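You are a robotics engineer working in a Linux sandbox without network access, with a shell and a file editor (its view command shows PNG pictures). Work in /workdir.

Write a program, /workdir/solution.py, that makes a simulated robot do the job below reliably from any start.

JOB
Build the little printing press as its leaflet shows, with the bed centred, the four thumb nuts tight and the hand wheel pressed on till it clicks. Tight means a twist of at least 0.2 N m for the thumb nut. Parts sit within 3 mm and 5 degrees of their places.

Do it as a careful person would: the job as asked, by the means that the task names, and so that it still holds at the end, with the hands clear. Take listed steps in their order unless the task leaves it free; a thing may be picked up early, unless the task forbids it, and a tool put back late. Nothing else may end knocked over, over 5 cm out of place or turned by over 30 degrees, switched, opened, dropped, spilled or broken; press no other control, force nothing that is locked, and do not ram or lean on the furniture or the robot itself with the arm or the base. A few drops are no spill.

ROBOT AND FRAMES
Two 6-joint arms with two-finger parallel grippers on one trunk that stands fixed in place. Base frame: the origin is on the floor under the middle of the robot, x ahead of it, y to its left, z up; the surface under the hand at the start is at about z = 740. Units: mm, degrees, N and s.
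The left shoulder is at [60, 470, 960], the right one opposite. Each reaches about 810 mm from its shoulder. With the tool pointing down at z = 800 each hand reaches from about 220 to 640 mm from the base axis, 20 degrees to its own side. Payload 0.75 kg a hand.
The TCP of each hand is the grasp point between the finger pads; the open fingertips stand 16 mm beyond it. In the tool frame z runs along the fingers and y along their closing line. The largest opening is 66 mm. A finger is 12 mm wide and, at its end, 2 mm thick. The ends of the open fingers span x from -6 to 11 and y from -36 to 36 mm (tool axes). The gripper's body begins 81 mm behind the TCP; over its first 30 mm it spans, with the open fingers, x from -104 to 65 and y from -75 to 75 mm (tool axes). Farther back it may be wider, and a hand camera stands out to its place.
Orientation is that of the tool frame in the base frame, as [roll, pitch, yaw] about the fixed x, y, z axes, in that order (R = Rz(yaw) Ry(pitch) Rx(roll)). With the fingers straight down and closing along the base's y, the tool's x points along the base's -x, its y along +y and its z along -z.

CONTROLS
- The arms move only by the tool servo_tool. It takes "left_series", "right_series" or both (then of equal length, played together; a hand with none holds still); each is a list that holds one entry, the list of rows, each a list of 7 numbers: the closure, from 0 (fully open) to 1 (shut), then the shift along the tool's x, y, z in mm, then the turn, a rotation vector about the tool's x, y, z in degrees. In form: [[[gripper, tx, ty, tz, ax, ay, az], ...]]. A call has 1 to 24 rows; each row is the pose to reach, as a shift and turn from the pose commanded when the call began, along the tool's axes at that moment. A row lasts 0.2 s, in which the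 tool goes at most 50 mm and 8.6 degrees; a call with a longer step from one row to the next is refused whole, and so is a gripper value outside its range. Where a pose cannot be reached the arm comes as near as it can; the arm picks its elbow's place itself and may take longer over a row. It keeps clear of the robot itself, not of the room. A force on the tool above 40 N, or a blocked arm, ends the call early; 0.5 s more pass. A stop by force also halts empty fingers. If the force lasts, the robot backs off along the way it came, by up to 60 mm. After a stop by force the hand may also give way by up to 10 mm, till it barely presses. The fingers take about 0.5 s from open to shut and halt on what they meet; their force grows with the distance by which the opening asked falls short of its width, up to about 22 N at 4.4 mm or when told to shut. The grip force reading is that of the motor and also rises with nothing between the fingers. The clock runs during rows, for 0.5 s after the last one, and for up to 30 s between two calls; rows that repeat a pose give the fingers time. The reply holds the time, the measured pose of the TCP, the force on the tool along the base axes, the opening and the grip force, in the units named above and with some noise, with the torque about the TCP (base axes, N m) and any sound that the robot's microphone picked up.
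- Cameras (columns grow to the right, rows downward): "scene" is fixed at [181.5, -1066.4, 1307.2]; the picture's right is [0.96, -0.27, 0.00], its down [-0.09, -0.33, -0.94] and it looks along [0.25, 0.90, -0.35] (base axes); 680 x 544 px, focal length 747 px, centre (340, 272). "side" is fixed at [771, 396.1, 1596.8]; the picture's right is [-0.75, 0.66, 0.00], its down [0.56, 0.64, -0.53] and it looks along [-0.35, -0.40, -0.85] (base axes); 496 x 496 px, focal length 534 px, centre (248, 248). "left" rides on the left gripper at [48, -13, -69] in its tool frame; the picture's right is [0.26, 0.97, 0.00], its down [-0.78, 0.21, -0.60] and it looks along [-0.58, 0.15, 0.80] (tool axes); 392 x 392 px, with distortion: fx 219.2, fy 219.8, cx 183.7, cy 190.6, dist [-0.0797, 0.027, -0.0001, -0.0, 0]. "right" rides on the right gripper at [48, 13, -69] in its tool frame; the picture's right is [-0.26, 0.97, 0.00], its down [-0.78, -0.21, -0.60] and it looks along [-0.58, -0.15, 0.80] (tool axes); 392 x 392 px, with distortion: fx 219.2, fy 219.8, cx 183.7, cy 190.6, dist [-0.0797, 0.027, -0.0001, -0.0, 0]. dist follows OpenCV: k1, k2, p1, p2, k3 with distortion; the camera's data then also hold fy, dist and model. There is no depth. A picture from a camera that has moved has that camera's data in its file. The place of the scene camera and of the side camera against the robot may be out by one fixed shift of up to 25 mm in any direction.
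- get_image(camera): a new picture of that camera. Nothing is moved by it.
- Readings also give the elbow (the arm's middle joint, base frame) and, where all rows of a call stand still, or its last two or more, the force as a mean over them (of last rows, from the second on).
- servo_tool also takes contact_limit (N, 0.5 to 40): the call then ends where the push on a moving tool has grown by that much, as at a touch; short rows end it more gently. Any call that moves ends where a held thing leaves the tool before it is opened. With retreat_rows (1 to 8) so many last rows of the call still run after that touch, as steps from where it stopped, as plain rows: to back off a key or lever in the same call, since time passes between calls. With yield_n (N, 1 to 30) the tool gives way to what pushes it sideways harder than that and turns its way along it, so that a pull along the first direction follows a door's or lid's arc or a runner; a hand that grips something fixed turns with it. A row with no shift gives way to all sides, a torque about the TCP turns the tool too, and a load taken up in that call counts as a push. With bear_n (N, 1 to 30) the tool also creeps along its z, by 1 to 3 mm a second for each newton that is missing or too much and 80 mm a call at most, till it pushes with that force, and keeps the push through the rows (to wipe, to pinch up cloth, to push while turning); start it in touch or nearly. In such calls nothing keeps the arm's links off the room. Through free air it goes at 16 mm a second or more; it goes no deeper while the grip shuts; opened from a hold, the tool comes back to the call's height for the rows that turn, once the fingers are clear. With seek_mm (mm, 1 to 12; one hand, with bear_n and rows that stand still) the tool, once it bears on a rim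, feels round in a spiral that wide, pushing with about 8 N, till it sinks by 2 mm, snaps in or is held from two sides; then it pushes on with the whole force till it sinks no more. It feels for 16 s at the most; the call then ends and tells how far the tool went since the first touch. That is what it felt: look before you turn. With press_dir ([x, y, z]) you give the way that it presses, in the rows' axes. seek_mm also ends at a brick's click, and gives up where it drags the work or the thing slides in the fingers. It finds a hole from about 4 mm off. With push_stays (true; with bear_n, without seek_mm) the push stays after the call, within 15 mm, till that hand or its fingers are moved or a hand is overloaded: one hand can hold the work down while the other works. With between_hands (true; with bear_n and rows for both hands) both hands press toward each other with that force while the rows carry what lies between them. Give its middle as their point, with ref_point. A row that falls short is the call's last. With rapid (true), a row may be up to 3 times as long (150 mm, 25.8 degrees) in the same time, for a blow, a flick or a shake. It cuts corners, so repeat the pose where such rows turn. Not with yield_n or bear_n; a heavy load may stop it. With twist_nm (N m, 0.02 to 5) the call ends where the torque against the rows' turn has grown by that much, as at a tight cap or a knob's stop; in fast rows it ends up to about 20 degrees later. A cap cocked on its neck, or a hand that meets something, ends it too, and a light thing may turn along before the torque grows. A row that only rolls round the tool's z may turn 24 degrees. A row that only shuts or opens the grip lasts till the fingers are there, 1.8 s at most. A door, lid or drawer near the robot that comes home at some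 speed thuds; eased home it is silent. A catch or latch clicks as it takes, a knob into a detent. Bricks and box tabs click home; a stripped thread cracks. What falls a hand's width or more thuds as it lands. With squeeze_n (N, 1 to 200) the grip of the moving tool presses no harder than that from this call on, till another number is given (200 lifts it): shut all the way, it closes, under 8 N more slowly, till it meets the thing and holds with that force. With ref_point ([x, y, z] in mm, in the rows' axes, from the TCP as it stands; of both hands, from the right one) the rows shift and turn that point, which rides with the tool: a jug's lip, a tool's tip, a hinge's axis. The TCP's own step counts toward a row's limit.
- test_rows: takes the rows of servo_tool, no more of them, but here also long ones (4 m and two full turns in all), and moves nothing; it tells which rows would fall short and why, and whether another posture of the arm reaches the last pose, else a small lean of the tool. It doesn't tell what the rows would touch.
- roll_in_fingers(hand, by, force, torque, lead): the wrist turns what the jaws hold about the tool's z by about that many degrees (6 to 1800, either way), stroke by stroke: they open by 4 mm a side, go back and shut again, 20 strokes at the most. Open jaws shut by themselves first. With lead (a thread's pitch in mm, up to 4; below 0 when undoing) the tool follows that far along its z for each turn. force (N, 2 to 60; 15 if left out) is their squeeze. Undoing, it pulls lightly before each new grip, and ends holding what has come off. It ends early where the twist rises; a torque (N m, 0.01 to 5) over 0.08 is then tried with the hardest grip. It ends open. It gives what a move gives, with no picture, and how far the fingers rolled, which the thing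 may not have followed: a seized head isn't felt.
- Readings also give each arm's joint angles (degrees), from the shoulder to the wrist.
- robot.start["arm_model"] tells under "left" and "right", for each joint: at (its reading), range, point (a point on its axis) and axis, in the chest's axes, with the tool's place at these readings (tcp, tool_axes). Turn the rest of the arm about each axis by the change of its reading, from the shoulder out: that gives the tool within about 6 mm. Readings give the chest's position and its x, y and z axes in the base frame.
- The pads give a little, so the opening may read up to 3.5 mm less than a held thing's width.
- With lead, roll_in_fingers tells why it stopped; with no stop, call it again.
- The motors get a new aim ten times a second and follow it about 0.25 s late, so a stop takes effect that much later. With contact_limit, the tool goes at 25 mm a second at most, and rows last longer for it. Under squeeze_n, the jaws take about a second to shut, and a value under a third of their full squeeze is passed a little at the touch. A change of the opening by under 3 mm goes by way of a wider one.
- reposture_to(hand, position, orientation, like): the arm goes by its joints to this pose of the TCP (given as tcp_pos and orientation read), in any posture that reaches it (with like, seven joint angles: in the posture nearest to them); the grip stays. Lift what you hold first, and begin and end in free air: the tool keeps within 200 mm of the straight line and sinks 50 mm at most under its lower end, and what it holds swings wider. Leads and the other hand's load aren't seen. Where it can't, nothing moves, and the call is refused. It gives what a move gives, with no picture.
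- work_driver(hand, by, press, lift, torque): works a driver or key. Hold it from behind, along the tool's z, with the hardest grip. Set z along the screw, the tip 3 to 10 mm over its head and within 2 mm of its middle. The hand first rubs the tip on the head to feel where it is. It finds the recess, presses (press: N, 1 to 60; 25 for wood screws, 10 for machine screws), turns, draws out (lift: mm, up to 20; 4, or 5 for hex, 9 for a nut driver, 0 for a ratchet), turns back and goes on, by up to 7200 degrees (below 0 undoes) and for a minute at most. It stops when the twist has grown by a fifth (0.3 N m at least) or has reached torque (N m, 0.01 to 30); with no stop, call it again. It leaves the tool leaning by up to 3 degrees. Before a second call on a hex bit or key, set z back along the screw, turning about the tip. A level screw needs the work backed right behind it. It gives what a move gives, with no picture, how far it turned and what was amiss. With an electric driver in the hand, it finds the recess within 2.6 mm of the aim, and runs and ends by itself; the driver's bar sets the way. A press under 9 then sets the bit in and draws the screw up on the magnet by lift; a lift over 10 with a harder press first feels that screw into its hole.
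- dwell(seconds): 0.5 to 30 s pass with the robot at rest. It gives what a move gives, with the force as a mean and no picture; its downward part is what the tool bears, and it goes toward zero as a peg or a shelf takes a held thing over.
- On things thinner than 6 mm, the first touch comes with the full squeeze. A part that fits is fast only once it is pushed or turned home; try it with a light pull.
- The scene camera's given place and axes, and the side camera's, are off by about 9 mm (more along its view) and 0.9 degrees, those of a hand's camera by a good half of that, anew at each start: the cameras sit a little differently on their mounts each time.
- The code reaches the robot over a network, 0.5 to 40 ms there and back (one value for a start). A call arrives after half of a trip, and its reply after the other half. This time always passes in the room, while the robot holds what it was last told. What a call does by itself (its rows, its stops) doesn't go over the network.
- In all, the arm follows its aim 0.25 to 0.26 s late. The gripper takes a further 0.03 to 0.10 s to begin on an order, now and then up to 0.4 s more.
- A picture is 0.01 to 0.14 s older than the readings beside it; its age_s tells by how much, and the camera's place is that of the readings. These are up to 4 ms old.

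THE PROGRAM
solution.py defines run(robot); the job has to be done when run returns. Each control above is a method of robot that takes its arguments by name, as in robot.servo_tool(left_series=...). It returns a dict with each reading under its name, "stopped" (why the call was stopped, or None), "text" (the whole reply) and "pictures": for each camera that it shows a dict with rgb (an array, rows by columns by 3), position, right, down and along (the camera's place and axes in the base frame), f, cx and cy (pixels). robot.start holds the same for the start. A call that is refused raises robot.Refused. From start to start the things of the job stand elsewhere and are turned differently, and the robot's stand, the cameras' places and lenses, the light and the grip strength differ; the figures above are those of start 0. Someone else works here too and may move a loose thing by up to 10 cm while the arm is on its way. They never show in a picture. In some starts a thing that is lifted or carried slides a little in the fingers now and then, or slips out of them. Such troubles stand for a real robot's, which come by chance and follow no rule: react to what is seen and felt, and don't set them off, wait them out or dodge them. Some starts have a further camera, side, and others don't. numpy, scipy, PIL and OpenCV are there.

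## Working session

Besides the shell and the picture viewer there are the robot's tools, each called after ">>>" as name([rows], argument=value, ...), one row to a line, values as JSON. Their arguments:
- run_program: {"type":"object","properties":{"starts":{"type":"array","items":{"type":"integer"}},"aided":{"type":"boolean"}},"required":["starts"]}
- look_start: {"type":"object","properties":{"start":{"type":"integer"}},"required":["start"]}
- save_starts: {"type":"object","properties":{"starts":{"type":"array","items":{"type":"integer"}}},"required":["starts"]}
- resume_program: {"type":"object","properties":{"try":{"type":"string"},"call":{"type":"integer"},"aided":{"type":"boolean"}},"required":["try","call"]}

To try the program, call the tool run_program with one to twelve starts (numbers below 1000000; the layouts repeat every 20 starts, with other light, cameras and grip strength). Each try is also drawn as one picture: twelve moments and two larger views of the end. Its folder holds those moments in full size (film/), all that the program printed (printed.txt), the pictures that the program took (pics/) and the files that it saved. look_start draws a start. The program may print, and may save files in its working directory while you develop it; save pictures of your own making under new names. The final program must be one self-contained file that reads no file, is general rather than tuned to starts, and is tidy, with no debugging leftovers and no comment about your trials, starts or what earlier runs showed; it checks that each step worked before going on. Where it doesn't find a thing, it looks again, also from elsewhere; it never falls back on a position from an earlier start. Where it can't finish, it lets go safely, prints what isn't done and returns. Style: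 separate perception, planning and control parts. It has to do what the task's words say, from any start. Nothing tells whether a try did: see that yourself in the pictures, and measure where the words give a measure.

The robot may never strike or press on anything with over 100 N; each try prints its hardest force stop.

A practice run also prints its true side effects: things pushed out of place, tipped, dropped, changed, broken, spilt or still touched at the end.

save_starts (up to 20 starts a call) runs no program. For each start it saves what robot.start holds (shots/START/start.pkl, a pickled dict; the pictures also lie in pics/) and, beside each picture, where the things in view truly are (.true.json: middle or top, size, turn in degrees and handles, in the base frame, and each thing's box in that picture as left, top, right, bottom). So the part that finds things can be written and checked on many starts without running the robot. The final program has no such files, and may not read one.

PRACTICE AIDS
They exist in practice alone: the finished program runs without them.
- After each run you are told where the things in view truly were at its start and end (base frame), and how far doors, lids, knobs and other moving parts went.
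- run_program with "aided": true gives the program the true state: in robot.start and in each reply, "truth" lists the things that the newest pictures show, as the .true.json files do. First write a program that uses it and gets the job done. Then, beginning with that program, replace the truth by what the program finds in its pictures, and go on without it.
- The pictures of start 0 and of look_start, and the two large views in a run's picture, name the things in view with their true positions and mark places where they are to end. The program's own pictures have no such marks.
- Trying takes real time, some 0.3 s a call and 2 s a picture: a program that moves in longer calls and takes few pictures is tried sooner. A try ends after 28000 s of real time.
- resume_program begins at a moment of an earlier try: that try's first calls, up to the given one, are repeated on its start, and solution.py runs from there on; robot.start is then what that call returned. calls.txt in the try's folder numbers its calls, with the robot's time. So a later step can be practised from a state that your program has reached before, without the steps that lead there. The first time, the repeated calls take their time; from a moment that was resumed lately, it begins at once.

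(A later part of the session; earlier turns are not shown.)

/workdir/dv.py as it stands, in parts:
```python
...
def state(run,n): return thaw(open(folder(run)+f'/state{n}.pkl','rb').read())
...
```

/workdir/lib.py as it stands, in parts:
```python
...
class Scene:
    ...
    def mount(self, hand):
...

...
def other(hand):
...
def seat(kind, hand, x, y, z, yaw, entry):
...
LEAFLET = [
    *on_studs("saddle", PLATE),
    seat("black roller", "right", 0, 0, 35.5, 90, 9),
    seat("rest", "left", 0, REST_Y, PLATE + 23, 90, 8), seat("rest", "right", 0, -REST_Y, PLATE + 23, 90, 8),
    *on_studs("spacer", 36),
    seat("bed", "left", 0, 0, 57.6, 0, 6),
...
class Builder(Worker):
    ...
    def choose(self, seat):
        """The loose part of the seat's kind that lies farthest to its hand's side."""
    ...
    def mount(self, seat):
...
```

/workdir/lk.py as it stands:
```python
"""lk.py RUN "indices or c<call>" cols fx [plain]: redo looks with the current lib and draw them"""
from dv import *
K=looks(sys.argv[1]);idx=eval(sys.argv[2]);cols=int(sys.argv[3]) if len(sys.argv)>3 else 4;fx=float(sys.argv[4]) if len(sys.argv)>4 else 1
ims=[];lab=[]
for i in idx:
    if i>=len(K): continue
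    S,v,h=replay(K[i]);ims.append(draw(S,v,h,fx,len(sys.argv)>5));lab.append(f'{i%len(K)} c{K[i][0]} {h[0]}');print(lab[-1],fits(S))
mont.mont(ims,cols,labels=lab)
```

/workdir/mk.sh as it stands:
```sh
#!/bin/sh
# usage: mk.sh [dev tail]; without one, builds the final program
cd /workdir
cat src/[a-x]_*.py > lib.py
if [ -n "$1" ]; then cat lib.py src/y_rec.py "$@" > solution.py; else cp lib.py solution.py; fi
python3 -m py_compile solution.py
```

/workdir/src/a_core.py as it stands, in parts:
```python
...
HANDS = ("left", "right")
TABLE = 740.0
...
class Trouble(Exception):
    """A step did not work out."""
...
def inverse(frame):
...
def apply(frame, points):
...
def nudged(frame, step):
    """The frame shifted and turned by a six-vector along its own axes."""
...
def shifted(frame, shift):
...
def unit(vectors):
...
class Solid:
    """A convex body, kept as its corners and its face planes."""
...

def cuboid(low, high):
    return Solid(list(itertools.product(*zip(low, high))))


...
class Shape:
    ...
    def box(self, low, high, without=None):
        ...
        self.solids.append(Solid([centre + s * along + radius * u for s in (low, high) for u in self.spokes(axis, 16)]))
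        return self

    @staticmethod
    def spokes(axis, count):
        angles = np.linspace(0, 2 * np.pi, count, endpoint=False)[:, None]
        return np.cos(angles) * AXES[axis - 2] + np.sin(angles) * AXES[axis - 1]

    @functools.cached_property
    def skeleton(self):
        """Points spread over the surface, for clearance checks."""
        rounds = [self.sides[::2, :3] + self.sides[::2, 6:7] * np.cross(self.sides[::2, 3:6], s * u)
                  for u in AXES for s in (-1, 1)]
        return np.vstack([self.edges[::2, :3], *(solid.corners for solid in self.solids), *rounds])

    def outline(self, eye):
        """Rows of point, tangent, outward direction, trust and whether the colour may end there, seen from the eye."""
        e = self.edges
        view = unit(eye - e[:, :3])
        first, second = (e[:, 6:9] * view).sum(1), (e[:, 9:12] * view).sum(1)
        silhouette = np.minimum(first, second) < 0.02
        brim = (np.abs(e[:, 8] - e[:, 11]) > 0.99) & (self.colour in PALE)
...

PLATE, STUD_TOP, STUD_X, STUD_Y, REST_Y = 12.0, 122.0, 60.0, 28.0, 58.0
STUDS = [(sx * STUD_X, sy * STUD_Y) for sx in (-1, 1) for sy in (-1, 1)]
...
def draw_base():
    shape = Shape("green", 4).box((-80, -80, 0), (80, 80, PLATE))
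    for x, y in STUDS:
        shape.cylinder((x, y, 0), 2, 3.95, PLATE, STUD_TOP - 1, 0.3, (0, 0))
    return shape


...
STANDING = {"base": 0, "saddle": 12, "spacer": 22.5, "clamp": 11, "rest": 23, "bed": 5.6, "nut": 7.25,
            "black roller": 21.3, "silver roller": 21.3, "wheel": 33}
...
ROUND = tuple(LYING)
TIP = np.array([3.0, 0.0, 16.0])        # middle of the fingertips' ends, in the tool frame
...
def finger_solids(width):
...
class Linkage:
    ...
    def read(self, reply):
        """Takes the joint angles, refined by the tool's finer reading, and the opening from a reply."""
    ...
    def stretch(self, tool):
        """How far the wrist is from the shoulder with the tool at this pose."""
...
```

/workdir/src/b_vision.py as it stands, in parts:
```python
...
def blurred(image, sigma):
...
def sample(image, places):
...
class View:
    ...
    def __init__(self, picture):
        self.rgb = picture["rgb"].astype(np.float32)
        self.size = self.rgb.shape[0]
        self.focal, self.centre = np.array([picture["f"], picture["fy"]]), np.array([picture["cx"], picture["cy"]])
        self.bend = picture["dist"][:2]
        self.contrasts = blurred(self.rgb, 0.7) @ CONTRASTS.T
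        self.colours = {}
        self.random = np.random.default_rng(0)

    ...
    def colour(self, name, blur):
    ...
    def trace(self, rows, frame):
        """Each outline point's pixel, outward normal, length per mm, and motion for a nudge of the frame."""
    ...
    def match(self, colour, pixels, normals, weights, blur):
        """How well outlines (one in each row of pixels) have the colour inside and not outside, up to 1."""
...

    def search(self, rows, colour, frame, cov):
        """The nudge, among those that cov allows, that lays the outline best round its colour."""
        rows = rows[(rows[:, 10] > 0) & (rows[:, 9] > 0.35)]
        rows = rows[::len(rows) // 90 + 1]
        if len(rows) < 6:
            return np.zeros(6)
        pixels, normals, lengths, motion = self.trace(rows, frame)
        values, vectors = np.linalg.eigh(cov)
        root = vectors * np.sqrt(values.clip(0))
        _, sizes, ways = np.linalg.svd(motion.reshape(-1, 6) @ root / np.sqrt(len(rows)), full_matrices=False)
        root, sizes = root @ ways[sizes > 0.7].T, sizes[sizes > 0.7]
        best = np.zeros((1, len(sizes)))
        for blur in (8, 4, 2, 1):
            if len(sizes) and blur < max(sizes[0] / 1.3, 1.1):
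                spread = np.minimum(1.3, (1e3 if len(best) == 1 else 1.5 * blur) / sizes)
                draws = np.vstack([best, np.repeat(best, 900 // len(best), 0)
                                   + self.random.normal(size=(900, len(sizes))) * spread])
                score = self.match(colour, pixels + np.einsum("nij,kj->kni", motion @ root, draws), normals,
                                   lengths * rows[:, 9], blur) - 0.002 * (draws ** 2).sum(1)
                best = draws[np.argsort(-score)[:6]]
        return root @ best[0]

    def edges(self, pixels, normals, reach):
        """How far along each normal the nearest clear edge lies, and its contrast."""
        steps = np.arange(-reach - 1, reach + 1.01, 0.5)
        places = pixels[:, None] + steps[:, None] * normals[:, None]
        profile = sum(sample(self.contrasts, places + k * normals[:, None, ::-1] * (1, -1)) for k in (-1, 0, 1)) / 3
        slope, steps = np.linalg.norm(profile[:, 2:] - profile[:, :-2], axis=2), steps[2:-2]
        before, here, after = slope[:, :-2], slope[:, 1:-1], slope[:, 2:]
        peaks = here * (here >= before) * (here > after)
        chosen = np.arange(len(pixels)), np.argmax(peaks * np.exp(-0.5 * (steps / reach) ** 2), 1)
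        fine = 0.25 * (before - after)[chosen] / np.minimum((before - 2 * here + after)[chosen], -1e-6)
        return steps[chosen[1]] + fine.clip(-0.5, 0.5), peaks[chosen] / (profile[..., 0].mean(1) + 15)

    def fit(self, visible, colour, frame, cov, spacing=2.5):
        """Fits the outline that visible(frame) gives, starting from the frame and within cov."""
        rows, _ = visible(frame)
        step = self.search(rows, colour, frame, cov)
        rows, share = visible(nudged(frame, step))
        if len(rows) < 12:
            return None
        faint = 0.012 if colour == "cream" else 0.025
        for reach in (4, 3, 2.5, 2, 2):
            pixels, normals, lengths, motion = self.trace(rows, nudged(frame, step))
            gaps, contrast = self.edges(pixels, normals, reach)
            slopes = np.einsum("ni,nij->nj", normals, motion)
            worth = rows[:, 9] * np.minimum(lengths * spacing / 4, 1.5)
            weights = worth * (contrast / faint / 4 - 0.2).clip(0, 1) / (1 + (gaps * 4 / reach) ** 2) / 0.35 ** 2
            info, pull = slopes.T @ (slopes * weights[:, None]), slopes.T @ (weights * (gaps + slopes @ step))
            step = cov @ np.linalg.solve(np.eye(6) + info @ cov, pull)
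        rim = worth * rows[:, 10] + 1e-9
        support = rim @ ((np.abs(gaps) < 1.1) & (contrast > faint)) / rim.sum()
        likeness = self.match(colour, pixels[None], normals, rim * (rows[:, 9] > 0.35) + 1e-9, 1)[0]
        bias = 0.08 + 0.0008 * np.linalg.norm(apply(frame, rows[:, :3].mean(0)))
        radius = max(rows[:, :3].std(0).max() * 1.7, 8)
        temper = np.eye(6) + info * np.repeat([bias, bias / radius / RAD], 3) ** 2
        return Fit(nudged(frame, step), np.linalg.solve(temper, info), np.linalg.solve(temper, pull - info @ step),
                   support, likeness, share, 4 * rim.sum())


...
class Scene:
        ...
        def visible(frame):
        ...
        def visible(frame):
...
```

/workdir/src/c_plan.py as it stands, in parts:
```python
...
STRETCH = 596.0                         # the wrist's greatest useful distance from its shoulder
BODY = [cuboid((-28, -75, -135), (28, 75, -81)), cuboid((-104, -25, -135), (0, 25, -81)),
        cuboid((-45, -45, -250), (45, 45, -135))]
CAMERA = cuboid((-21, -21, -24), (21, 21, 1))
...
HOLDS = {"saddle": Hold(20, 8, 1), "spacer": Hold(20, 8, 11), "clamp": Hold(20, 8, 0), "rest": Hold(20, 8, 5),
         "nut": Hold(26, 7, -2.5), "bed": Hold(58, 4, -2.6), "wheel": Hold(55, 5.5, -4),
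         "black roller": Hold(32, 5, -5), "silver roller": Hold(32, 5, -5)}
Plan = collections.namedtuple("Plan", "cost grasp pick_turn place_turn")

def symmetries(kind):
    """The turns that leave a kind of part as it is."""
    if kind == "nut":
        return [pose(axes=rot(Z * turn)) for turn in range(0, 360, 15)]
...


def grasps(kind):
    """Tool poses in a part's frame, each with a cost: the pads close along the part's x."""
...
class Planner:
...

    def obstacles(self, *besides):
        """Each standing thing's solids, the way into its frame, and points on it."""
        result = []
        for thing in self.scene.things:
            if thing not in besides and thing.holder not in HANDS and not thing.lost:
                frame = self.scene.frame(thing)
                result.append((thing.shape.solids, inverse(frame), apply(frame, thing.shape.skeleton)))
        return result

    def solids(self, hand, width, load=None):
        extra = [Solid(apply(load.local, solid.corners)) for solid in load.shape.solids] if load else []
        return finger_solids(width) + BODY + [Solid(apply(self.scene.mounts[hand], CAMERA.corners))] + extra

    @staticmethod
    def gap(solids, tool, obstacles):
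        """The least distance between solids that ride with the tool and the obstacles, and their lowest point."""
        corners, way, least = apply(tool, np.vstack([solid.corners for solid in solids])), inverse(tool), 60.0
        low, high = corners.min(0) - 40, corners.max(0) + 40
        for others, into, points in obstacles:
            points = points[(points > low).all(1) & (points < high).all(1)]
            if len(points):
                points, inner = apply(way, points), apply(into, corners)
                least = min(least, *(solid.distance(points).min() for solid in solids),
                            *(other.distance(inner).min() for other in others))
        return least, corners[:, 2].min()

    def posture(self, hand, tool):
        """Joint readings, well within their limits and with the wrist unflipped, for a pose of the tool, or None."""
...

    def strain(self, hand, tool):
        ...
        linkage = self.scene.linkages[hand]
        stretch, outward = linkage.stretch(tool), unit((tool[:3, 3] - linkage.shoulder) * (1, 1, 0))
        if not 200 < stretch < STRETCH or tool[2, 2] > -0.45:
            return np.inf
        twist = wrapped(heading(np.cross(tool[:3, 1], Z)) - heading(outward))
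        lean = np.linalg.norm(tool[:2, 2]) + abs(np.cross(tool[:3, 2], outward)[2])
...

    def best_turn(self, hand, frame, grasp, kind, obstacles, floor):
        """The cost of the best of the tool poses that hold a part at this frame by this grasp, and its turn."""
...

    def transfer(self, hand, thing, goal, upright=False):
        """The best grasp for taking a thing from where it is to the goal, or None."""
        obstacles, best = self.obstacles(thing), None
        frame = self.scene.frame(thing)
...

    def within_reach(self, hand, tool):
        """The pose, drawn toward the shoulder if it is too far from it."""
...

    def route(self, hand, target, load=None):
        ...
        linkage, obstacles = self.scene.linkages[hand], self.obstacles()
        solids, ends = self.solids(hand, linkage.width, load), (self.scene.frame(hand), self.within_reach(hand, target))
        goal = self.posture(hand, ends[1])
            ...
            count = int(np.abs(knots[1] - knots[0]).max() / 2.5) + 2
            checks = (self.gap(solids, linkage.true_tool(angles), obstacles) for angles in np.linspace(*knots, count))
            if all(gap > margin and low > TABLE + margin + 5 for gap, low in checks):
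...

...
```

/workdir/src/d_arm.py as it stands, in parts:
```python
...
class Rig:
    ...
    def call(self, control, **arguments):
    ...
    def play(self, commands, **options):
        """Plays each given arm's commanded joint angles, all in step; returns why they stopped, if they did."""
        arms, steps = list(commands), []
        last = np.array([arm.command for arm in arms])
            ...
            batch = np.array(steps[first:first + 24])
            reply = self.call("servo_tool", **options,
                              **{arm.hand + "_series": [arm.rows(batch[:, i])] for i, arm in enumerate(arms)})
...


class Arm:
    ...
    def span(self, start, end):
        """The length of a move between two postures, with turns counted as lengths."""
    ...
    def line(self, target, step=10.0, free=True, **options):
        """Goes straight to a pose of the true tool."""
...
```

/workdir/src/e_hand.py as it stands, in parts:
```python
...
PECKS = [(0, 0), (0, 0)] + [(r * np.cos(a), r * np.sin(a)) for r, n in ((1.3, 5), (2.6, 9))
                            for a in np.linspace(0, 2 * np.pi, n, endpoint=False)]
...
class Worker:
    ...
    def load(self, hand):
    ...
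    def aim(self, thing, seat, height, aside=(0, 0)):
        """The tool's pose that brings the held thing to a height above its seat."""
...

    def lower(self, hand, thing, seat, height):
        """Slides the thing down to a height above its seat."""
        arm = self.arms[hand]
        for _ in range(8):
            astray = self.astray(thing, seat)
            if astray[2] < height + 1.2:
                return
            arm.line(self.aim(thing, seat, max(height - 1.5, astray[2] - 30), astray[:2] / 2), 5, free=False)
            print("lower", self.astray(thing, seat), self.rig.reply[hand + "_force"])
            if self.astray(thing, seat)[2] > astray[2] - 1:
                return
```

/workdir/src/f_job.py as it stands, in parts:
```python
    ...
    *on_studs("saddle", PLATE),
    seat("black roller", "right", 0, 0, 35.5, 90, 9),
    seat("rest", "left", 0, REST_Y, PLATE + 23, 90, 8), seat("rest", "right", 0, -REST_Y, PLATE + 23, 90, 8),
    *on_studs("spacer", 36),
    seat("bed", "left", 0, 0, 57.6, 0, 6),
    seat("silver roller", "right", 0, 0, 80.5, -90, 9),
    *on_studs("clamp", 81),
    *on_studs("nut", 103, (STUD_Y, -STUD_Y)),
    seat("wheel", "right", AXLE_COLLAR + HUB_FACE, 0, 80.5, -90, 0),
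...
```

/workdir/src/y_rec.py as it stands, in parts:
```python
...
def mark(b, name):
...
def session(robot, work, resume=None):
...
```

```bash
cd /workdir; python3 - <<'E'
a=open('src/a_core.py').read()
a=a.replace('''def cuboid(low, high):''','''class Body:
    """Several solids, for quick clearance checks."""

    def __init__(self, solids):
        self.corners, self.planes = np.vstack([s.corners for s in solids]), np.vstack([s.planes for s in solids])
        self.firsts = np.cumsum([0] + [len(solid.planes) for solid in solids[:-1]])

    def distance(self, points):
        return np.maximum.reduceat(self.planes[:, :3] @ points.T + self.planes[:, 3:], self.firsts).min()


def cuboid(low, high):''')
a=a.replace('''    @functools.cached_property
    def skeleton''','''    @functools.cached_property
    def body(self):
        return Body(self.solids)

    @functools.cached_property
    def skeleton''')
open('src/a_core.py','w').write(a)
p=open('src/c_plan.py').read()
i=p.index("    def obstacles(");j=p.index("    def posture")
p=p[:i]+'''    def obstacles(self, *besides):
        """Each standing thing's body, the way into its frame, and points on it."""
        result = []
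        for thing in self.scene.things:
            if thing not in besides and thing.holder not in HANDS and not thing.lost:
                frame = self.scene.frame(thing)
                result.append((thing.shape.body, inverse(frame), apply(frame, thing.shape.skeleton)))
        return result

    def gripper(self, hand, width, load=None):
        extra = [Solid(apply(load.local, solid.corners)) for solid in load.shape.solids] if load else []
        return Body(finger_solids(width) + PALM + [Solid(apply(self.scene.mounts[hand], CAMERA.corners))] + extra)

    @staticmethod
    def gap(body, tool, obstacles):
        """The least distance between a body that rides with the tool and the obstacles, and its lowest point."""
        corners, way, least = apply(tool, body.corners), inverse(tool), 30.0
        low, high = corners.min(0) - least, corners.max(0) + least
        for solid, into, points in obstacles:
            points = points[(points > low).all(1) & (points < high).all(1)]
            if len(points):
                least = min(least, body.distance(apply(way, points)), solid.distance(apply(into, corners)))
        return least, corners[:, 2].min()

'''+p[j:]
p=p.replace("BODY = [cuboid","PALM = [cuboid")
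i=p.index("    def best_turn");j=p.index("    def transfer")
p=p[:i]+'''    def best_turn(self, hand, frame, grasp, kind, obstacles, floor, bound):
        """Of the tool poses that hold a part at this frame by this grasp: the least cost below bound, and its turn."""
        body, best = self.gripper(hand, HOLDS[kind].width + 2 * HOLDS[kind].room), (bound, None)
        options = sorted(((self.strain(hand, frame @ turn @ grasp), turn) for turn in symmetries(kind)),
                         key=lambda option: option[0])
        for strain, turn in options:
            if strain >= best[0]:
                break
            tool, cost = frame @ turn @ grasp, strain
            for rise in (0, 15, 35, 60, 85):
                gap, low = self.gap(body, shifted(tool, Z * rise), obstacles)
                cost = max(cost, strain + (max(11 - gap, 0) / 3) ** 2) if gap > 1.5 and low > floor else np.inf
                if cost >= best[0]:
                    break
            if cost < best[0] and self.posture(hand, tool) is not None:
                best = cost, turn
        return best

'''+p[j:]
i=p.index("        obstacles, best = self.obstacles(thing), None");j=p.index("    def within_reach")
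p=p[:i]+'''        obstacles, frame, best = self.obstacles(thing), self.scene.frame(thing), Plan(30, None, None, None)
        floor = TABLE + (5.5 if thing.kind in ROUND and frame[2, 3] > TABLE + 18.5 else 1.5)
        for cost, grasp in sorted(grasps(thing.kind), key=lambda option: option[0]):
            if cost > (0 if upright else best.cost):
                break
            pick = self.best_turn(hand, frame, grasp, thing.kind, obstacles, floor, best.cost - cost)
            if pick[1] is not None:
                place = self.best_turn(hand, goal, grasp, thing.kind, obstacles, TABLE + 1.5, best.cost - cost - pick[0])
                if place[1] is not None:
                    best = Plan(cost + pick[0] + place[0], grasp, pick[1], place[1])
        return None if best.grasp is None else best

'''+p[j:]
p=p.replace("solids, ends = self.solids(hand, linkage.width, load)","body, ends = self.gripper(hand, linkage.width, load)").replace("self.gap(solids, linkage","self.gap(body, linkage")
p=p.replace("def symmetries(kind):","@functools.cache\ndef symmetries(kind):")
p=p.replace('''        stretch, outward = linkage.stretch(tool), unit((tool[:3, 3] - linkage.shoulder) * (1, 1, 0))
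        if not 200 < stretch < STRETCH or tool[2, 2] > -0.45:
            return np.inf
''','''        stretch = linkage.stretch(tool)
        if not 200 < stretch < STRETCH or tool[2, 2] > -0.45:
            return np.inf
        outward = unit((tool[:3, 3] - linkage.shoulder) * (1, 1, 0))
''')
open('src/c_plan.py','w').write(p)
d=open('src/d_arm.py').read()
i=d.index("        arms, steps = list(commands), []");j=d.index("            reply = self.call(")
d=d[:i]+'''        arms = list(commands)
        steps, i = list(np.stack([[arm.command, *commands[arm]] for arm in arms], 1)), 1
        while i < len(steps):
            if max(arm.span(a, b) for arm, a, b in zip(arms, steps[i - 1], steps[i])) > 46:
                steps.insert(i, (steps[i - 1] + steps[i]) / 2)
            else:
                i += 1
        for first in range(1, len(steps), 24):
            batch = np.array(steps[first:first + 24])
'''+d[j:]
open('src/d_arm.py','w').write(d)
e=open('src/e_hand.py').read()
i=e.index("    def lower(")
e=e[:i]+'''    def lower(self, hand, thing, seat, height):
        """Slides the thing down to a height above its seat, easing it past the ledge where a stud's thread ends."""
        arm, aside, catches = self.arms[hand], np.zeros(2), 0
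        ledge = THREAD_END + STANDING[thing.kind] - seat[2, 3]
        while catches < 12:
            start = self.astray(thing, seat)[2]
            goal = max(height - 1.5, start - 20, ledge - 5 if start > ledge - 2.5 else -np.inf)
            arm.line(self.aim(thing, seat, goal, aside), 4, free=False)
            astray = self.astray(thing, seat)
            print("lower", round(goal, 1), astray, self.rig.reply[hand + "_force"])
            if astray[2] < height + 1.2:
                return
            if astray[2] < goal + 2.8:
                aside = (aside + astray[:2]) / 2 if astray[2] < ledge - 2.5 else aside
                continue
            if astray[2] < height + 2.5 and catches:
                return
            catches += 1
            aside = np.array(PECKS[catches]) * 0.7 - 0.4 * astray[:2]
            arm.line(self.aim(thing, seat, astray[2] + 5, aside), 3, free=False)
        raise Trouble(f"the {thing} sticks on its way down")
'''
open('src/e_hand.py','w').write(e)
a=open('src/a_core.py').read()
a=a.replace("PLATE, STUD_TOP, STUD_X, STUD_Y, REST_Y = 12.0, 122.0, 60.0, 28.0, 58.0","PLATE, THREAD_END, STUD_TOP, STUD_X, STUD_Y, REST_Y = 12.0, 105.0, 122.0, 60.0, 28.0, 58.0")
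open('src/a_core.py','w').write(a)
E
cat > t1.py <<'E'
def work(b):
    for s in LEAFLET[:7]:
        b.mount(s); mark(b, s.kind)
def run(robot):
    session(robot, work, ("014_start54", 100))
E
./mk.sh t1.py; cat > tp.py <<'E'
from dv import *
b=state('014',100)
for s in LEAFLET[:-1]:
    t0=time.time();t=b.choose(s);g=b.scene.frame(b.base)@shifted(s.local,Z*4*(s.kind=='saddle'));p=b.planner.transfer(s.hand,t,g,s.kind=='nut')
    print(s.kind,s.hand,'%.1fs'%(time.time()-t0),p and (round(p.cost,1),apply(p.grasp,TIP),(b.scene.frame(t)@p.pick_turn@p.grasp)[:3,[0,2]].T.ravel()*10,(g@p.place_turn@p.grasp)[:3,[0,2]].T.ravel()*10))
    t.holder,t.local=b.base,s.local
E
python3 tp.py
```

```text
saddle left 0.4s (np.float64(8.0), array([0., 0., 1.]), array([ -9.2,   4. ,   0. ,  -0. ,   0. , -10. ]), array([ -9.9,   1.6,  -0. ,   0. ,  -0. , -10. ]))
saddle right 0.4s (np.float64(7.8), array([0., 0., 1.]), array([ -9.5,  -3.2,   0. ,  -0. ,  -0. , -10. ]), array([ -9.9,   1.6,  -0. ,   0. ,  -0. , -10. ]))
black roller right 2.9s (np.float64(8.0), array([ 0.,  0., -5.]), array([  0.2, -10. ,  -0.1,   5. ,   0.1,  -8.7]), array([-1.6, -9.9,  0. ,  6.6, -1.1, -7.4]))
rest left 0.2s (np.float64(2.7), array([0., 0., 5.]), array([ -9.9,  -1.5,   0. ,  -0. ,  -0. , -10. ]), array([ -1.6,  -9.9,   0. ,   0. ,  -0. , -10. ]))
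rest right 0.1s (np.float64(0.3), array([0., 0., 5.]), array([ -9.9,   1.5,  -0. ,   0. ,  -0. , -10. ]), array([ -1.6,  -9.9,   0. ,   0. ,  -0. , -10. ]))
spacer left 0.0s (np.float64(0.4), array([ 0.,  0., 11.]), array([ -9.9,  -1.1,  -0. ,   0. ,   0. , -10. ]), array([ -9.9,   1.6,  -0. ,   0. ,  -0. , -10. ]))
spacer right 0.0s (np.float64(0.7), array([ 0.,  0., 11.]), array([ -9.2,  -4. ,  -0. ,   0. ,   0. , -10. ]), array([ -9.9,   1.6,  -0. ,   0. ,  -0. , -10. ]))
bed left 0.0s None
silver roller right 0.9s None
clamp left 0.2s (np.float64(8.5), array([0. , 0. , 0.6]), array([-9.9, -0.6, -1.4,  1.4,  0.1, -9.9]), array([-9.8,  1.6, -1.4,  1.4, -0.2, -9.9]))
clamp right 0.2s (np.float64(8.8), array([0., 0., 0.]), array([ -9.9,   1.4,  -0. ,   0. ,   0. , -10. ]), array([ -9.9,   1.6,  -0. ,   0. ,  -0. , -10. ]))
nut left 0.1s (np.float64(0.5), array([ 0. ,  0. , -2.5]), array([ -9.2,   3.9,  -0. ,   0. ,   0. , -10. ]), array([ -9.9,   1.6,  -0. ,   0. ,  -0. , -10. ]))
nut left 0.1s (np.float64(1.5), array([ 0. ,  0. , -2.5]), array([ -8.8,   4.8,  -0. ,   0. ,   0. , -10. ]), array([ -9.9,   1.6,  -0. ,   0. ,  -0. , -10. ]))
nut right 0.2s (np.float64(1.8), array([ 0. ,  0. , -2.5]), array([ -0.3, -10. ,  -0. ,   0. ,   0. , -10. ]), array([ -9.9,   1.6,  -0. ,   0. ,  -0. , -10. ]))
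nut right 0.0s None
```

>>> resume_program(try="014_start54", call=100)

```text
start 54: the program ran to its end; ended at 463 s after 263 calls; force stops 0; side effects: press mid0 is still touched; picture: runs/017_start54/film.png
truly, at the start (base frame, mm): press base middle [549.0, 65.0, 801.0], turned -82.0 degrees; black saddle block middle [399.0, 119.0, 752.0], turned -90.0 degrees; white spacer block middle [426.0, 262.0, 762.0], turned -84.0 degrees; red clamp block middle [449.0, 196.0, 751.0], turned -86.0 degrees; bed rest middle [471.0, 394.0, 763.0], turned 8.0 degrees; black saddle block middle [460.0, -71.0, 752.0], turned -78.0 degrees; white spacer block middle [348.0, -37.0, 762.0], turned -120.0 degrees; red clamp block middle [442.0, -221.0, 751.0], turned -99.0 degrees; bed rest middle [449.0, -141.0, 763.0], turned -10.0 degrees; black roller middle [614.0, -150.0, 762.0], turned -180.0 degrees; silver roller middle [678.0, -170.0, 762.0], turned 180.0 degrees; press bed middle [655.0, 263.0, 746.0], turned -5.0 degrees; thumb nut middle [562.0, 201.0, 747.0], turned 98.0 degrees; thumb nut middle [570.0, 270.0, 747.0], turned 108.0 degrees; thumb nut middle [534.0, -91.0, 747.0], turned 99.0 degrees; thumb nut middle [532.0, -183.0, 747.0], turned 65.0 degrees
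truly, at the end (base frame, mm): press base middle [312.0, -2.0, 801.0], turned -100.0 degrees; black saddle block middle [322.0, 57.0, 767.0], turned -100.0 degrees; white spacer block middle [328.0, 56.0, 887.0], turned -100.0 degrees; red clamp block middle [449.0, 196.0, 751.0], turned -86.0 degrees; bed rest middle [369.0, -12.0, 778.0], turned 80.0 degrees; black saddle block middle [302.0, -61.0, 767.0], turned -99.0 degrees; white spacer block middle [272.0, -239.0, 762.0], turned -67.0 degrees; red clamp block middle [442.0, -221.0, 751.0], turned -99.0 degrees; bed rest middle [255.0, 8.0, 778.0], turned 80.0 degrees; black roller middle [312.0, -3.0, 779.0], turned 170.0 degrees; silver roller middle [678.0, -170.0, 762.0], turned 180.0 degrees; press bed middle [655.0, 263.0, 746.0], turned -5.0 degrees; thumb nut middle [562.0, 201.0, 747.0], turned 98.0 degrees; thumb nut middle [570.0, 270.0, 747.0], turned 108.0 degrees; thumb nut middle [534.0, -91.0, 747.0], turned 99.0 degrees; thumb nut middle [532.0, -183.0, 747.0], turned 65.0 degrees
05.8982606054039))
== rest call 229 clock 331.2 real 274
peck spacer [0 0] before [-1.3  1.8 91.1  0.  -0.3  0.3] after [-0.6  4.8 88.2  0.9 -0.4  0.2] [4.3, -1.0, 22.2]
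peck spacer [0 0] before [-0.7  1.9 90.7 -0.1 -0.4 -0. ] after [-0.7  3.7 89.2  0.9 -0.3 -0.1] [0.2, -1.1, 24.5]
peck spacer [1.3 0. ] before [ 2.2  0.2 90.4  0.8  0.  -0.1] after [ 2.2  2.2 89.3  0.7 -0.4  0.1] [-1.8, 0.4, 21.1]
peck spacer [0.4 1.2] before [ 1.   1.  89.5  0.1  0.2 -0.2] after [ 2.7  3.  89.3  0.6 -0.5 -0.2] [0.0, -1.5, 22.8]
peck spacer [-1.1  0.8] before [-0.7  0.9 89.7  0.8  0.3 -0.2] after [ 0.2  3.  89.1  0.8 -0.6 -0.2] [-0.4, -1.6, 21.7]
peck spacer [-1.1 -0.8] before [-1.4 -0.5 89.8  0.2  0.1 -0.1] after [ 0.4  1.2 89.4  0.9 -0.6 -0.5] [0.9, -1.0, 22.5]
peck spacer [ 0.4 -1.2] before [ 0.9 -0.8 90.   0.1  0.3  0.1] after [ 1.9  0.9 89.6  0.7 -0.6 -0.2] [0.0, -1.3, 21.3]
peck spacer [2.6 0. ] before [ 2.6  0.2 90.3 -0.3  0.2 -0.3] after [ 3.9  3.1 89.7  0.7 -0.6 -0. ] [1.0, -2.4, 19.5]
peck spacer [2.  1.7] before [ 2.6  1.7 89.8  0.2  0.6 -0.3] after [ 2.7  2.1 89.4  0.5 -0.5  0. ] [0.2, -3.3, 18.7]
peck spacer [0.5 2.6] before [ 0.4  2.7 90.   0.  -0.  -0.1] after [ 1.6  3.8 89.7  0.8 -0.4 -0.4] [-0.1, -0.2, 17.0]
peck spacer [-1.3  2.3] before [-1.5  2.6 90.9  0.4 -0.3 -0.3] after [-0.6  3.5 89.6  0.7 -0.5 -0.4] [-3.2, 5.4, 13.9]
peck spacer [-2.4  0.9] before [-2.4  0.8 90.1  0.4  0.2 -0.3] after [-1.1  3.  89.8  0.9 -0.9  0. ] [-4.3, 6.5, 12.3]
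peck spacer [-2.4 -0.9] before [-2.3 -1.  90.1  0.6 -0.6 -0. ] after [-1.9 -0.3 89.9  0.7 -0.8 -0.1] [-1.7, -0.2, 16.7]
peck spacer [-1.3 -2.3] before [-0.2 -2.2 90.2  0.7 -0.1  0.3] after [ 1.  -0.2 90.   0.9 -0.8 -0.3] [-3.4, 3.0, 16.2]
peck spacer [ 0.5 -2.6] before [ 0.2 -3.1 90.3  0.1  0.5 -0.1] after [ 2.   0.2 90.1  0.6 -0.4  0.3] [-1.3, -1.9, 19.0]
peck spacer [ 2.  -1.7] before [ 1.4 -1.8 90.4 -0.1  0.7  0.2] after [ 3.6  1.7 89.9  0.6 -0.6  0.3] [0.2, -4.2, 18.0]
Traceback (most recent call last):
  File "solution.py", line 1530, in session
    work(b)
    ~~~~^^^
  File "solution.py", line 1538, in work
    b.mount(s); mark(b, s.kind)
    ~~~~~~~^^^
  File "solution.py", line 1475, in mount
    self.enter(hand, thing, local, seat.entry, STUD_TOP + STANDING[seat.kind] - local[2, 3])
    ~~~~~~~~~~^^^^^^^^^^^^^^^^^^^^^^^^^^^^^^^^^^^^^^^^^^^^^^^^^^^^^^^^^^^^^^^^^^^^^^^^^^^^^^
  File "solution.py", line 1348, in enter
    raise Trouble(f"the {thing} does not go in")
<run_path>.Trouble: the spacer does not go in
```

```bash
cd /workdir; grep -v "^lower\|peck spacer" runs/017_start54/printed.txt | head -24 | cut -c1-150; grep -c ^lower runs/017_start54/printed.txt; python3 lk.py 017 "[15,16,17,18,29,30,31,32,33,34,35,36]" 4 1 | cut -c1-200
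```

```text
peck saddle [0 0] before [  0.4   0.7 112.4  -1.3   0.4  -0.1] after [  0.2   0.2 100.6  -0.3   0.   -0.3] [7.9, -10.6, 0.0]
seated saddle [-0.3 -0.2  1.3 -0.1  0.   0.2] (np.float64(0.999999999578715), np.float64(0.6465236223487794), np.float64(0.6414342629418184), np.float
== saddle call 128 clock 186.4 real 51
peck saddle [0 0] before [ -0.1   0.2 110.2  -0.4  -0.2  -0.1] after [  0.1  -0.5 103.   -0.2  -0.4  -0.2] [0.6, 1.0, 3.6]
seated saddle [ 0.  -0.5  0.9  0.1 -0.   0.2] (np.float64(0.9999999991300788), np.float64(0.5267658271259906), np.float64(0.6932270916265616), np.floa
== saddle call 156 clock 223.1 real 106
peck black roller [0 0] before [-0.5  0.9 12.   0.9  0.9 -0.1] after [-1.6  0.7  3.8 -0.2  0.3 -0.2] [-2.8, -15.5, 3.3]
seated black roller [0. 0. 0. 0. 0. 0.] None
== black roller call 181 clock 264.0 real 171
peck rest [0 0] before [ 0.   0.2 11.1 -0.5 -0.4 -0. ] after [-1.1  0.6  0.9  0.4  0.6 -0.2] [1.2, -1.7, 3.3]
seated rest [-0.1  0.2  0.7 -0.1  0.4 -0.1] (np.float64(0.9865853354013336), np.float64(0.6946366583701938), np.float64(0.9999999999880952), np.float6
== rest call 202 clock 294.3 real 219
peck rest [0 0] before [-0.1  0.   9.7 -0.2 -0.3  0.2] after [-0.2  0.   1.7 -0.2  0.   0. ] [-0.1, -0.4, 4.9]
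seated rest [-0.3 -0.1  1.2  0.1 -0.1 -0.1] (np.float64(0.8935409280586356), np.float64(0.224064494084518), np.float64(0.9999999999894736), np.float64
== rest call 229 clock 331.2 real 274
Traceback (most recent call last):
  File "solution.py", line 1530, in session
    work(b)
    ~~~~^^^
  File "solution.py", line 1538, in work
    b.mount(s); mark(b, s.kind)
    ~~~~~~~^^^
  File "solution.py", line 1475, in mount
    self.enter(hand, thing, local, seat.entry, STUD_TOP + STANDING[seat.kind] - local[2, 3])
18
15 c167 r base:1.00/0.86 saddle*:1.00/0.43 spacer:0.80/0.50 nut:0.97/0.67 black *:0.94/0.53
16 c169 r base:0.88/0.62 clamp:1.00/0.71 spacer:0.86/0.24 nut:0.68/0.69 rest:0.99/0.67 nut:0.79/0.67 black *:0.91/0.52
17 c181 r base:0.96/0.88 nut:0.66/0.70 clamp:1.00/0.75 saddle*:0.95/0.59 spacer:0.84/0.45 nut:0.82/0.76 rest:1.00/0.68 nut:0.72/0.77
18 c184 l bed:0.94/0.63 rest:1.00/0.68
29 c229 r base:0.98/0.73 saddle*:0.92/0.51 spacer:0.80/0.33 rest*:0.93/0.31 rest*:0.89/0.22 black *:0.95/0.24
30 c232 l nut:0.84/0.88 clamp:0.95/0.70 spacer:0.89/0.75 nut:0.92/0.87 bed:0.99/0.49
31 c234 l clamp:1.00/0.70 spacer:0.65/0.60 nut:0.92/0.87 bed:0.98/0.46
32 c240 l clamp:1.00/0.69 spacer*:0.87/0.60 nut:0.99/0.87 bed:0.97/0.38
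33 c242 l base:0.99/0.79 clamp:1.00/0.67 saddle*:0.81/0.47 spacer*:0.94/0.59 rest*:0.88/0.55 saddle*:0.92/0.44 black *:0.95/0.62
34 c244 l base:0.98/0.79 clamp:1.00/0.67 saddle*:1.00/0.68 spacer*:0.88/0.58 rest*:0.85/0.54 saddle*:0.88/0.43 black *:0.96/0.62
35 c252 l base:0.97/0.82 clamp:1.00/0.66 spacer*:0.80/0.49 rest*:0.95/0.48 saddle*:0.87/0.45 black *:0.96/0.60
36 c260 l base:0.98/0.86 clamp:1.00/0.67 saddle*:1.00/0.58 spacer*:0.77/0.49 rest*:0.88/0.50 saddle*:0.94/0.45 black *:0.94/0.60
```

View /workdir/v/a.png

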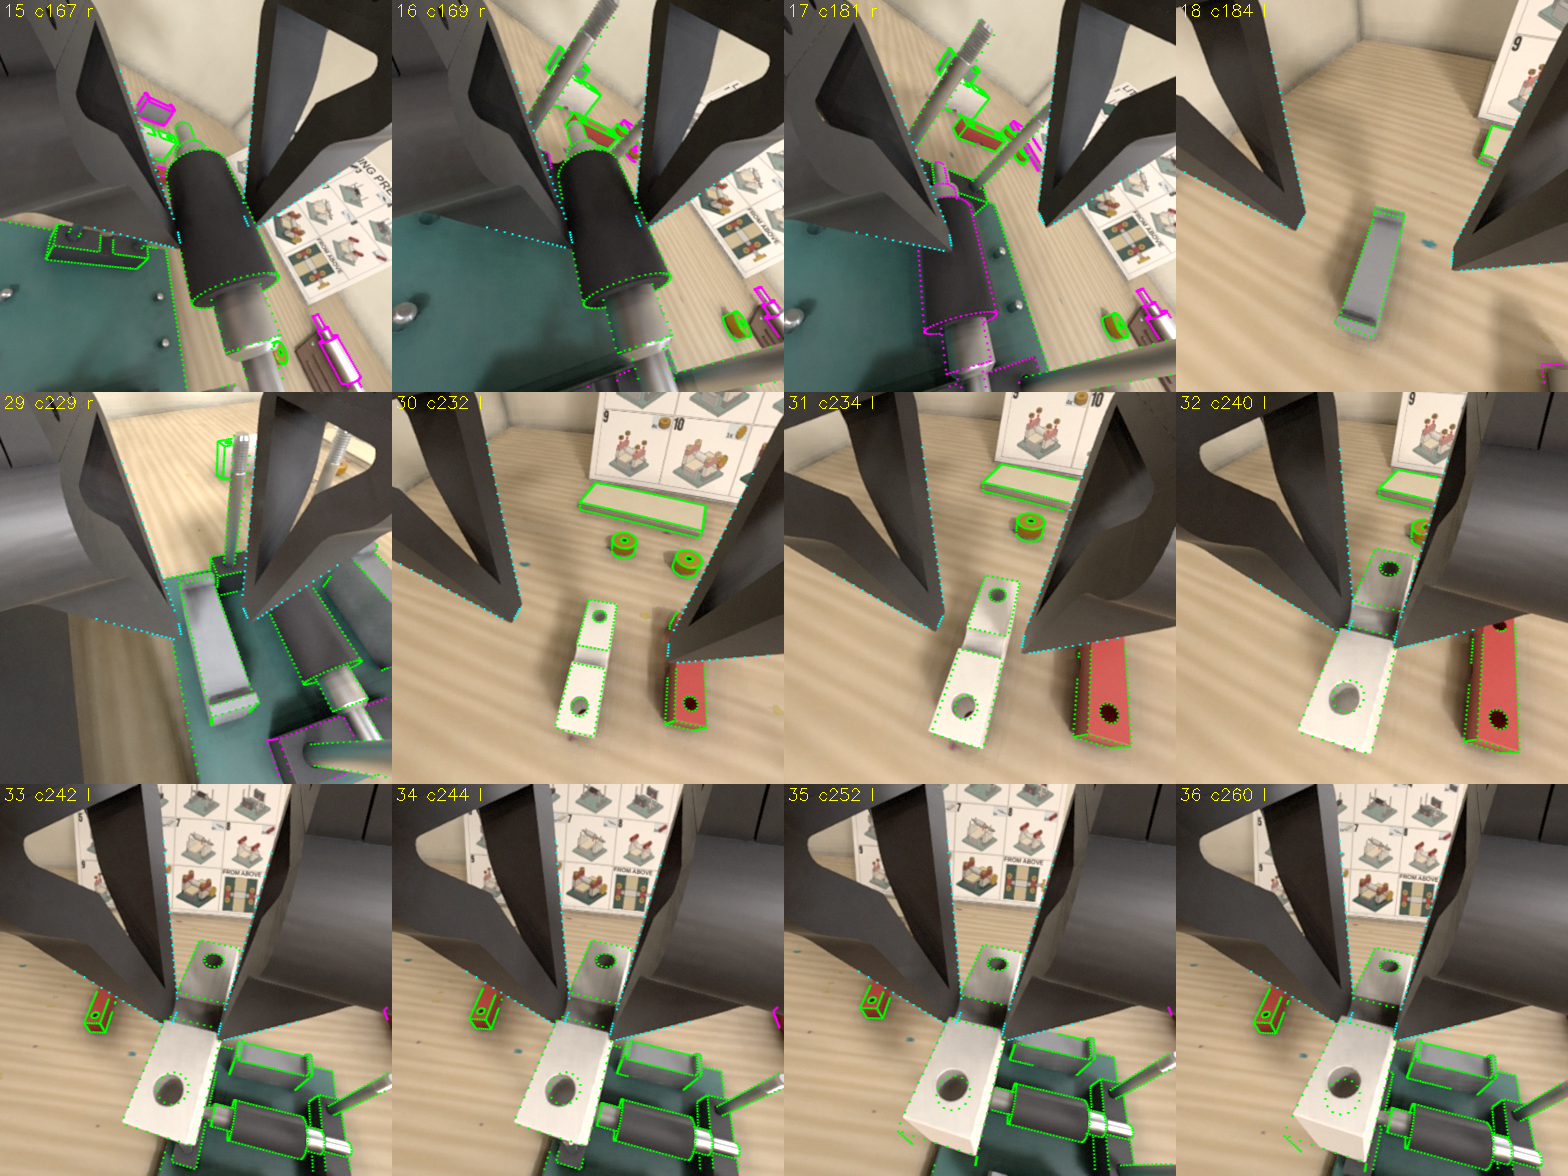

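```bash
cd /workdir
python3 - <<'E'
b=open('src/b_vision.py').read()
i=b.index("    def search(");j=b.index("    def edges(")
b=b[:i]+'''    def creases(self, blur):
        """How near each pixel is to a clear edge, for six directions across it: six pictures, one under the other."""
        if blur not in self.ridges:
            if blur == 1:
                slopes = [cv2.Sobel(self.contrasts, -1, dx, 1 - dx) / (4 * self.contrasts[..., :1] + 60) for dx in (1, 0)]
                sizes = [np.linalg.norm(np.cos(a) * slopes[0] + np.sin(a) * slopes[1], axis=2)
                         for a in np.float32(np.arange(6) * np.pi / 6)]
                tops = cv2.dilate(np.max(sizes, 0), np.ones((5, 5)))
                self.ridges[1] = np.vstack([size ** 2 / (size ** 2 + 0.5 * tops ** 2 + 0.05 ** 2) * 1.5 for size in sizes])
            else:
                self.ridges[blur] = blurred(self.creases(1), 0.8 * blur) * blur ** 0.6
        return self.ridges[blur]

    def agreement(self, rows, colour, pixels, normals, lengths, blur):
        """How well outlines (one in each row of pixels) lie on edges and round their colour."""
        weights, rim = lengths * rows[:, 9], (rows[:, 10] > 0) & (rows[:, 9] > 0.35)
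        score = self.match(colour, pixels[:, rim], normals[rim], weights[rim], blur) if rim.any() else 0
        if blur <= 4:
            sheets = np.round(np.arctan2(normals[:, 1], normals[:, 0]) * 6 / np.pi) % 6
            places = pixels.clip(0, self.size - 1) + np.outer(sheets, (0, self.size))
            score = 0.6 * score + sample(self.creases(blur), places) @ (weights / weights.sum())
        return score

    def search(self, rows, colour, frame, cov):
        """The nudge, among those that cov allows, that lays the outline best on the picture."""
        rows = rows[::len(rows) // 130 + 1]
        if len(rows) < 10:
            return np.zeros(6)
        pixels, normals, lengths, motion = self.trace(rows, frame)
        values, vectors = np.linalg.eigh(cov)
        root = vectors * np.sqrt(values.clip(0))
        _, sizes, ways = np.linalg.svd(motion.reshape(-1, 6) @ root / np.sqrt(len(rows)), full_matrices=False)
        root, sizes = root @ ways[sizes > 0.5].T, sizes[sizes > 0.5]
        best = np.zeros((1, len(sizes)))
        for blur, stride in ((8, 12), (4, 6), (2, 3), (2, 2), (1, 1.5), (1, 0.7)):
            if len(sizes) and stride < max(sizes[0] * 1.3, 1):
                spread = np.minimum(1.3, (1e3 if len(best) == 1 else stride) / sizes)
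                count = min(200 * len(sizes), 700) // len(best)
                draws = np.repeat(best, count, 0) + self.random.normal(size=(count * len(best), len(sizes))) * spread
                draws = np.vstack([np.zeros(len(sizes)), best, draws])
                moved = pixels + (draws @ (motion @ root).reshape(-1, len(sizes)).T).reshape(len(draws), -1, 2)
                score = self.agreement(rows, colour, moved, normals, lengths, blur) - 0.003 * (draws ** 2).sum(1)
                best = draws[np.argsort(-score)[:8]]
        return root @ best[0]

'''+b[j:]
b=b.replace("        self.colours = {}\n","        self.colours, self.ridges = {}, {}\n")
b=b.replace('''        rows, share = visible(nudged(frame, step))
        if len(rows) < 12:
''','''        rows, share = visible(nudged(frame, step))
        if np.linalg.norm(step[3:]) > 4:
            step += self.search(rows, colour, nudged(frame, step), cov / 4)
            rows, share = visible(nudged(frame, step))
        if len(rows) < 12:
''')
open('src/b_vision.py','w').write(b)
a=open('src/a_core.py').read()
a=a.replace("REST_Y = 12.0,","REST_Y = 15.0,").replace("box((-80, -80, 0), (80, 80, PLATE))","box((-80, -80, 3), (80, 80, PLATE))")
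open('src/a_core.py','w').write(a)
f=open('src/f_job.py').read()
f=f.replace("0, 0, 35.5, 90","0, 0, 38.6, 90").replace('"spacer", 36','"spacer", 39').replace("0, 0, 57.6","0, 0, 60.6").replace("80.5","83.6").replace('"clamp", 81','"clamp", 84').replace('"nut", 103','"nut", 106')
open('src/f_job.py','w').write(f)
E
./mk.sh t1.py; python3 tv.py 012 "range(8)" | cut -c1-300;  python3 lk.py 017 "[30,31,32,33,34,35,36,37]" 4 1 | cut -c1-200
```

```text
start44 13s [4, 4] shift [ 8.1  5.1 -0. ] rms 2.3 bad [('base', [3.2, 0.9, -0.4], 0.9), ('bed', [0.0, 3.3, 0.0], 0.6), ('spacer', [-2.3, -3.3, 0.2], 0.5), ('nut', [-1.4, -2.6, 0.1], 0.7), ('clamp', [-1.0, -2.5, -0.1], 0.4)] missing ['saddle', 'black roller', 'silver roller']
start45 11s [4, 4] shift [ 0.6 -2.5 -0. ] rms 0.7 bad [('black roller', [-0.4, -1.6, 2.0], 0.7)] missing ['silver roller']
start47 12s [4, 4] shift [4.9 1.6 0. ] rms 0.9 bad [('bed', [-2.7, -0.2, -0.4], 0.1), ('black roller', [-0.2, -2.0, 2.0], 1.8)] missing ['silver roller']
start48 13s [4, 4] shift [-2.5 -1.2 -0. ] rms 0.7 bad [] missing []
start49 13s [4, 4] shift [3.8 3.9 0. ] rms 0.9 bad [] missing ['silver roller']
start52 12s [4, 4] shift [ 4.3 -2.7 -0. ] rms 0.7 bad [] missing ['silver roller']
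start53 14s [4, 4] shift [-1.9 -2.5  0. ] rms 0.8 bad [('bed', [9.5, -56.7, -0.4], 0.3)] missing ['silver roller']
start54 12s [4, 4] shift [3.6 5.4 0. ] rms 0.8 bad [('black roller', [-0.9, -1.2, 2.3], 0.4)] missing []
start57 11s [4, 4] shift [ 1.9 -0.2  0. ] rms 0.7 bad [] missing ['silver roller']
start58 14s [4, 4] shift [ 0.8 -0.1 -0. ] rms 0.8 bad [('black roller', [-1.2, -1.8, 1.7], 3.5)] missing []
30 c232 l nut:0.82/0.88 clamp:0.95/0.70 spacer:0.70/0.66 nut:0.92/0.87 bed:1.00/0.49
31 c234 l clamp:1.00/0.70 spacer:0.90/0.57 nut:0.96/0.87 bed:0.98/0.46
32 c240 l clamp:1.00/0.69 spacer*:0.74/0.37 nut:0.99/0.86 bed:0.97/0.38
33 c242 l base:0.98/0.78 clamp:1.00/0.67 saddle*:0.81/0.46 spacer*:0.93/0.59 rest*:0.90/0.55 saddle*:1.00/0.55 black *:0.95/0.62
34 c244 l clamp:1.00/0.67 saddle*:1.00/0.68 spacer*:0.86/0.57 rest*:0.85/0.55 saddle*:1.00/0.53 black *:0.96/0.62
35 c252 l clamp:1.00/0.67 spacer*:0.80/0.50 rest*:0.94/0.53 saddle*:1.00/0.56 black *:0.96/0.60
36 c260 l base:0.98/0.81 clamp:1.00/0.66 saddle*:1.00/0.58 spacer*:0.67/0.44 rest*:0.87/0.54 saddle*:1.00/0.53 black *:0.94/0.60
37 c268 l base:0.91/0.79 clamp:1.00/0.67 spacer*:0.70/0.45 rest*:0.87/0.55 saddle*:1.00/0.53 black *:0.94/0.58
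```

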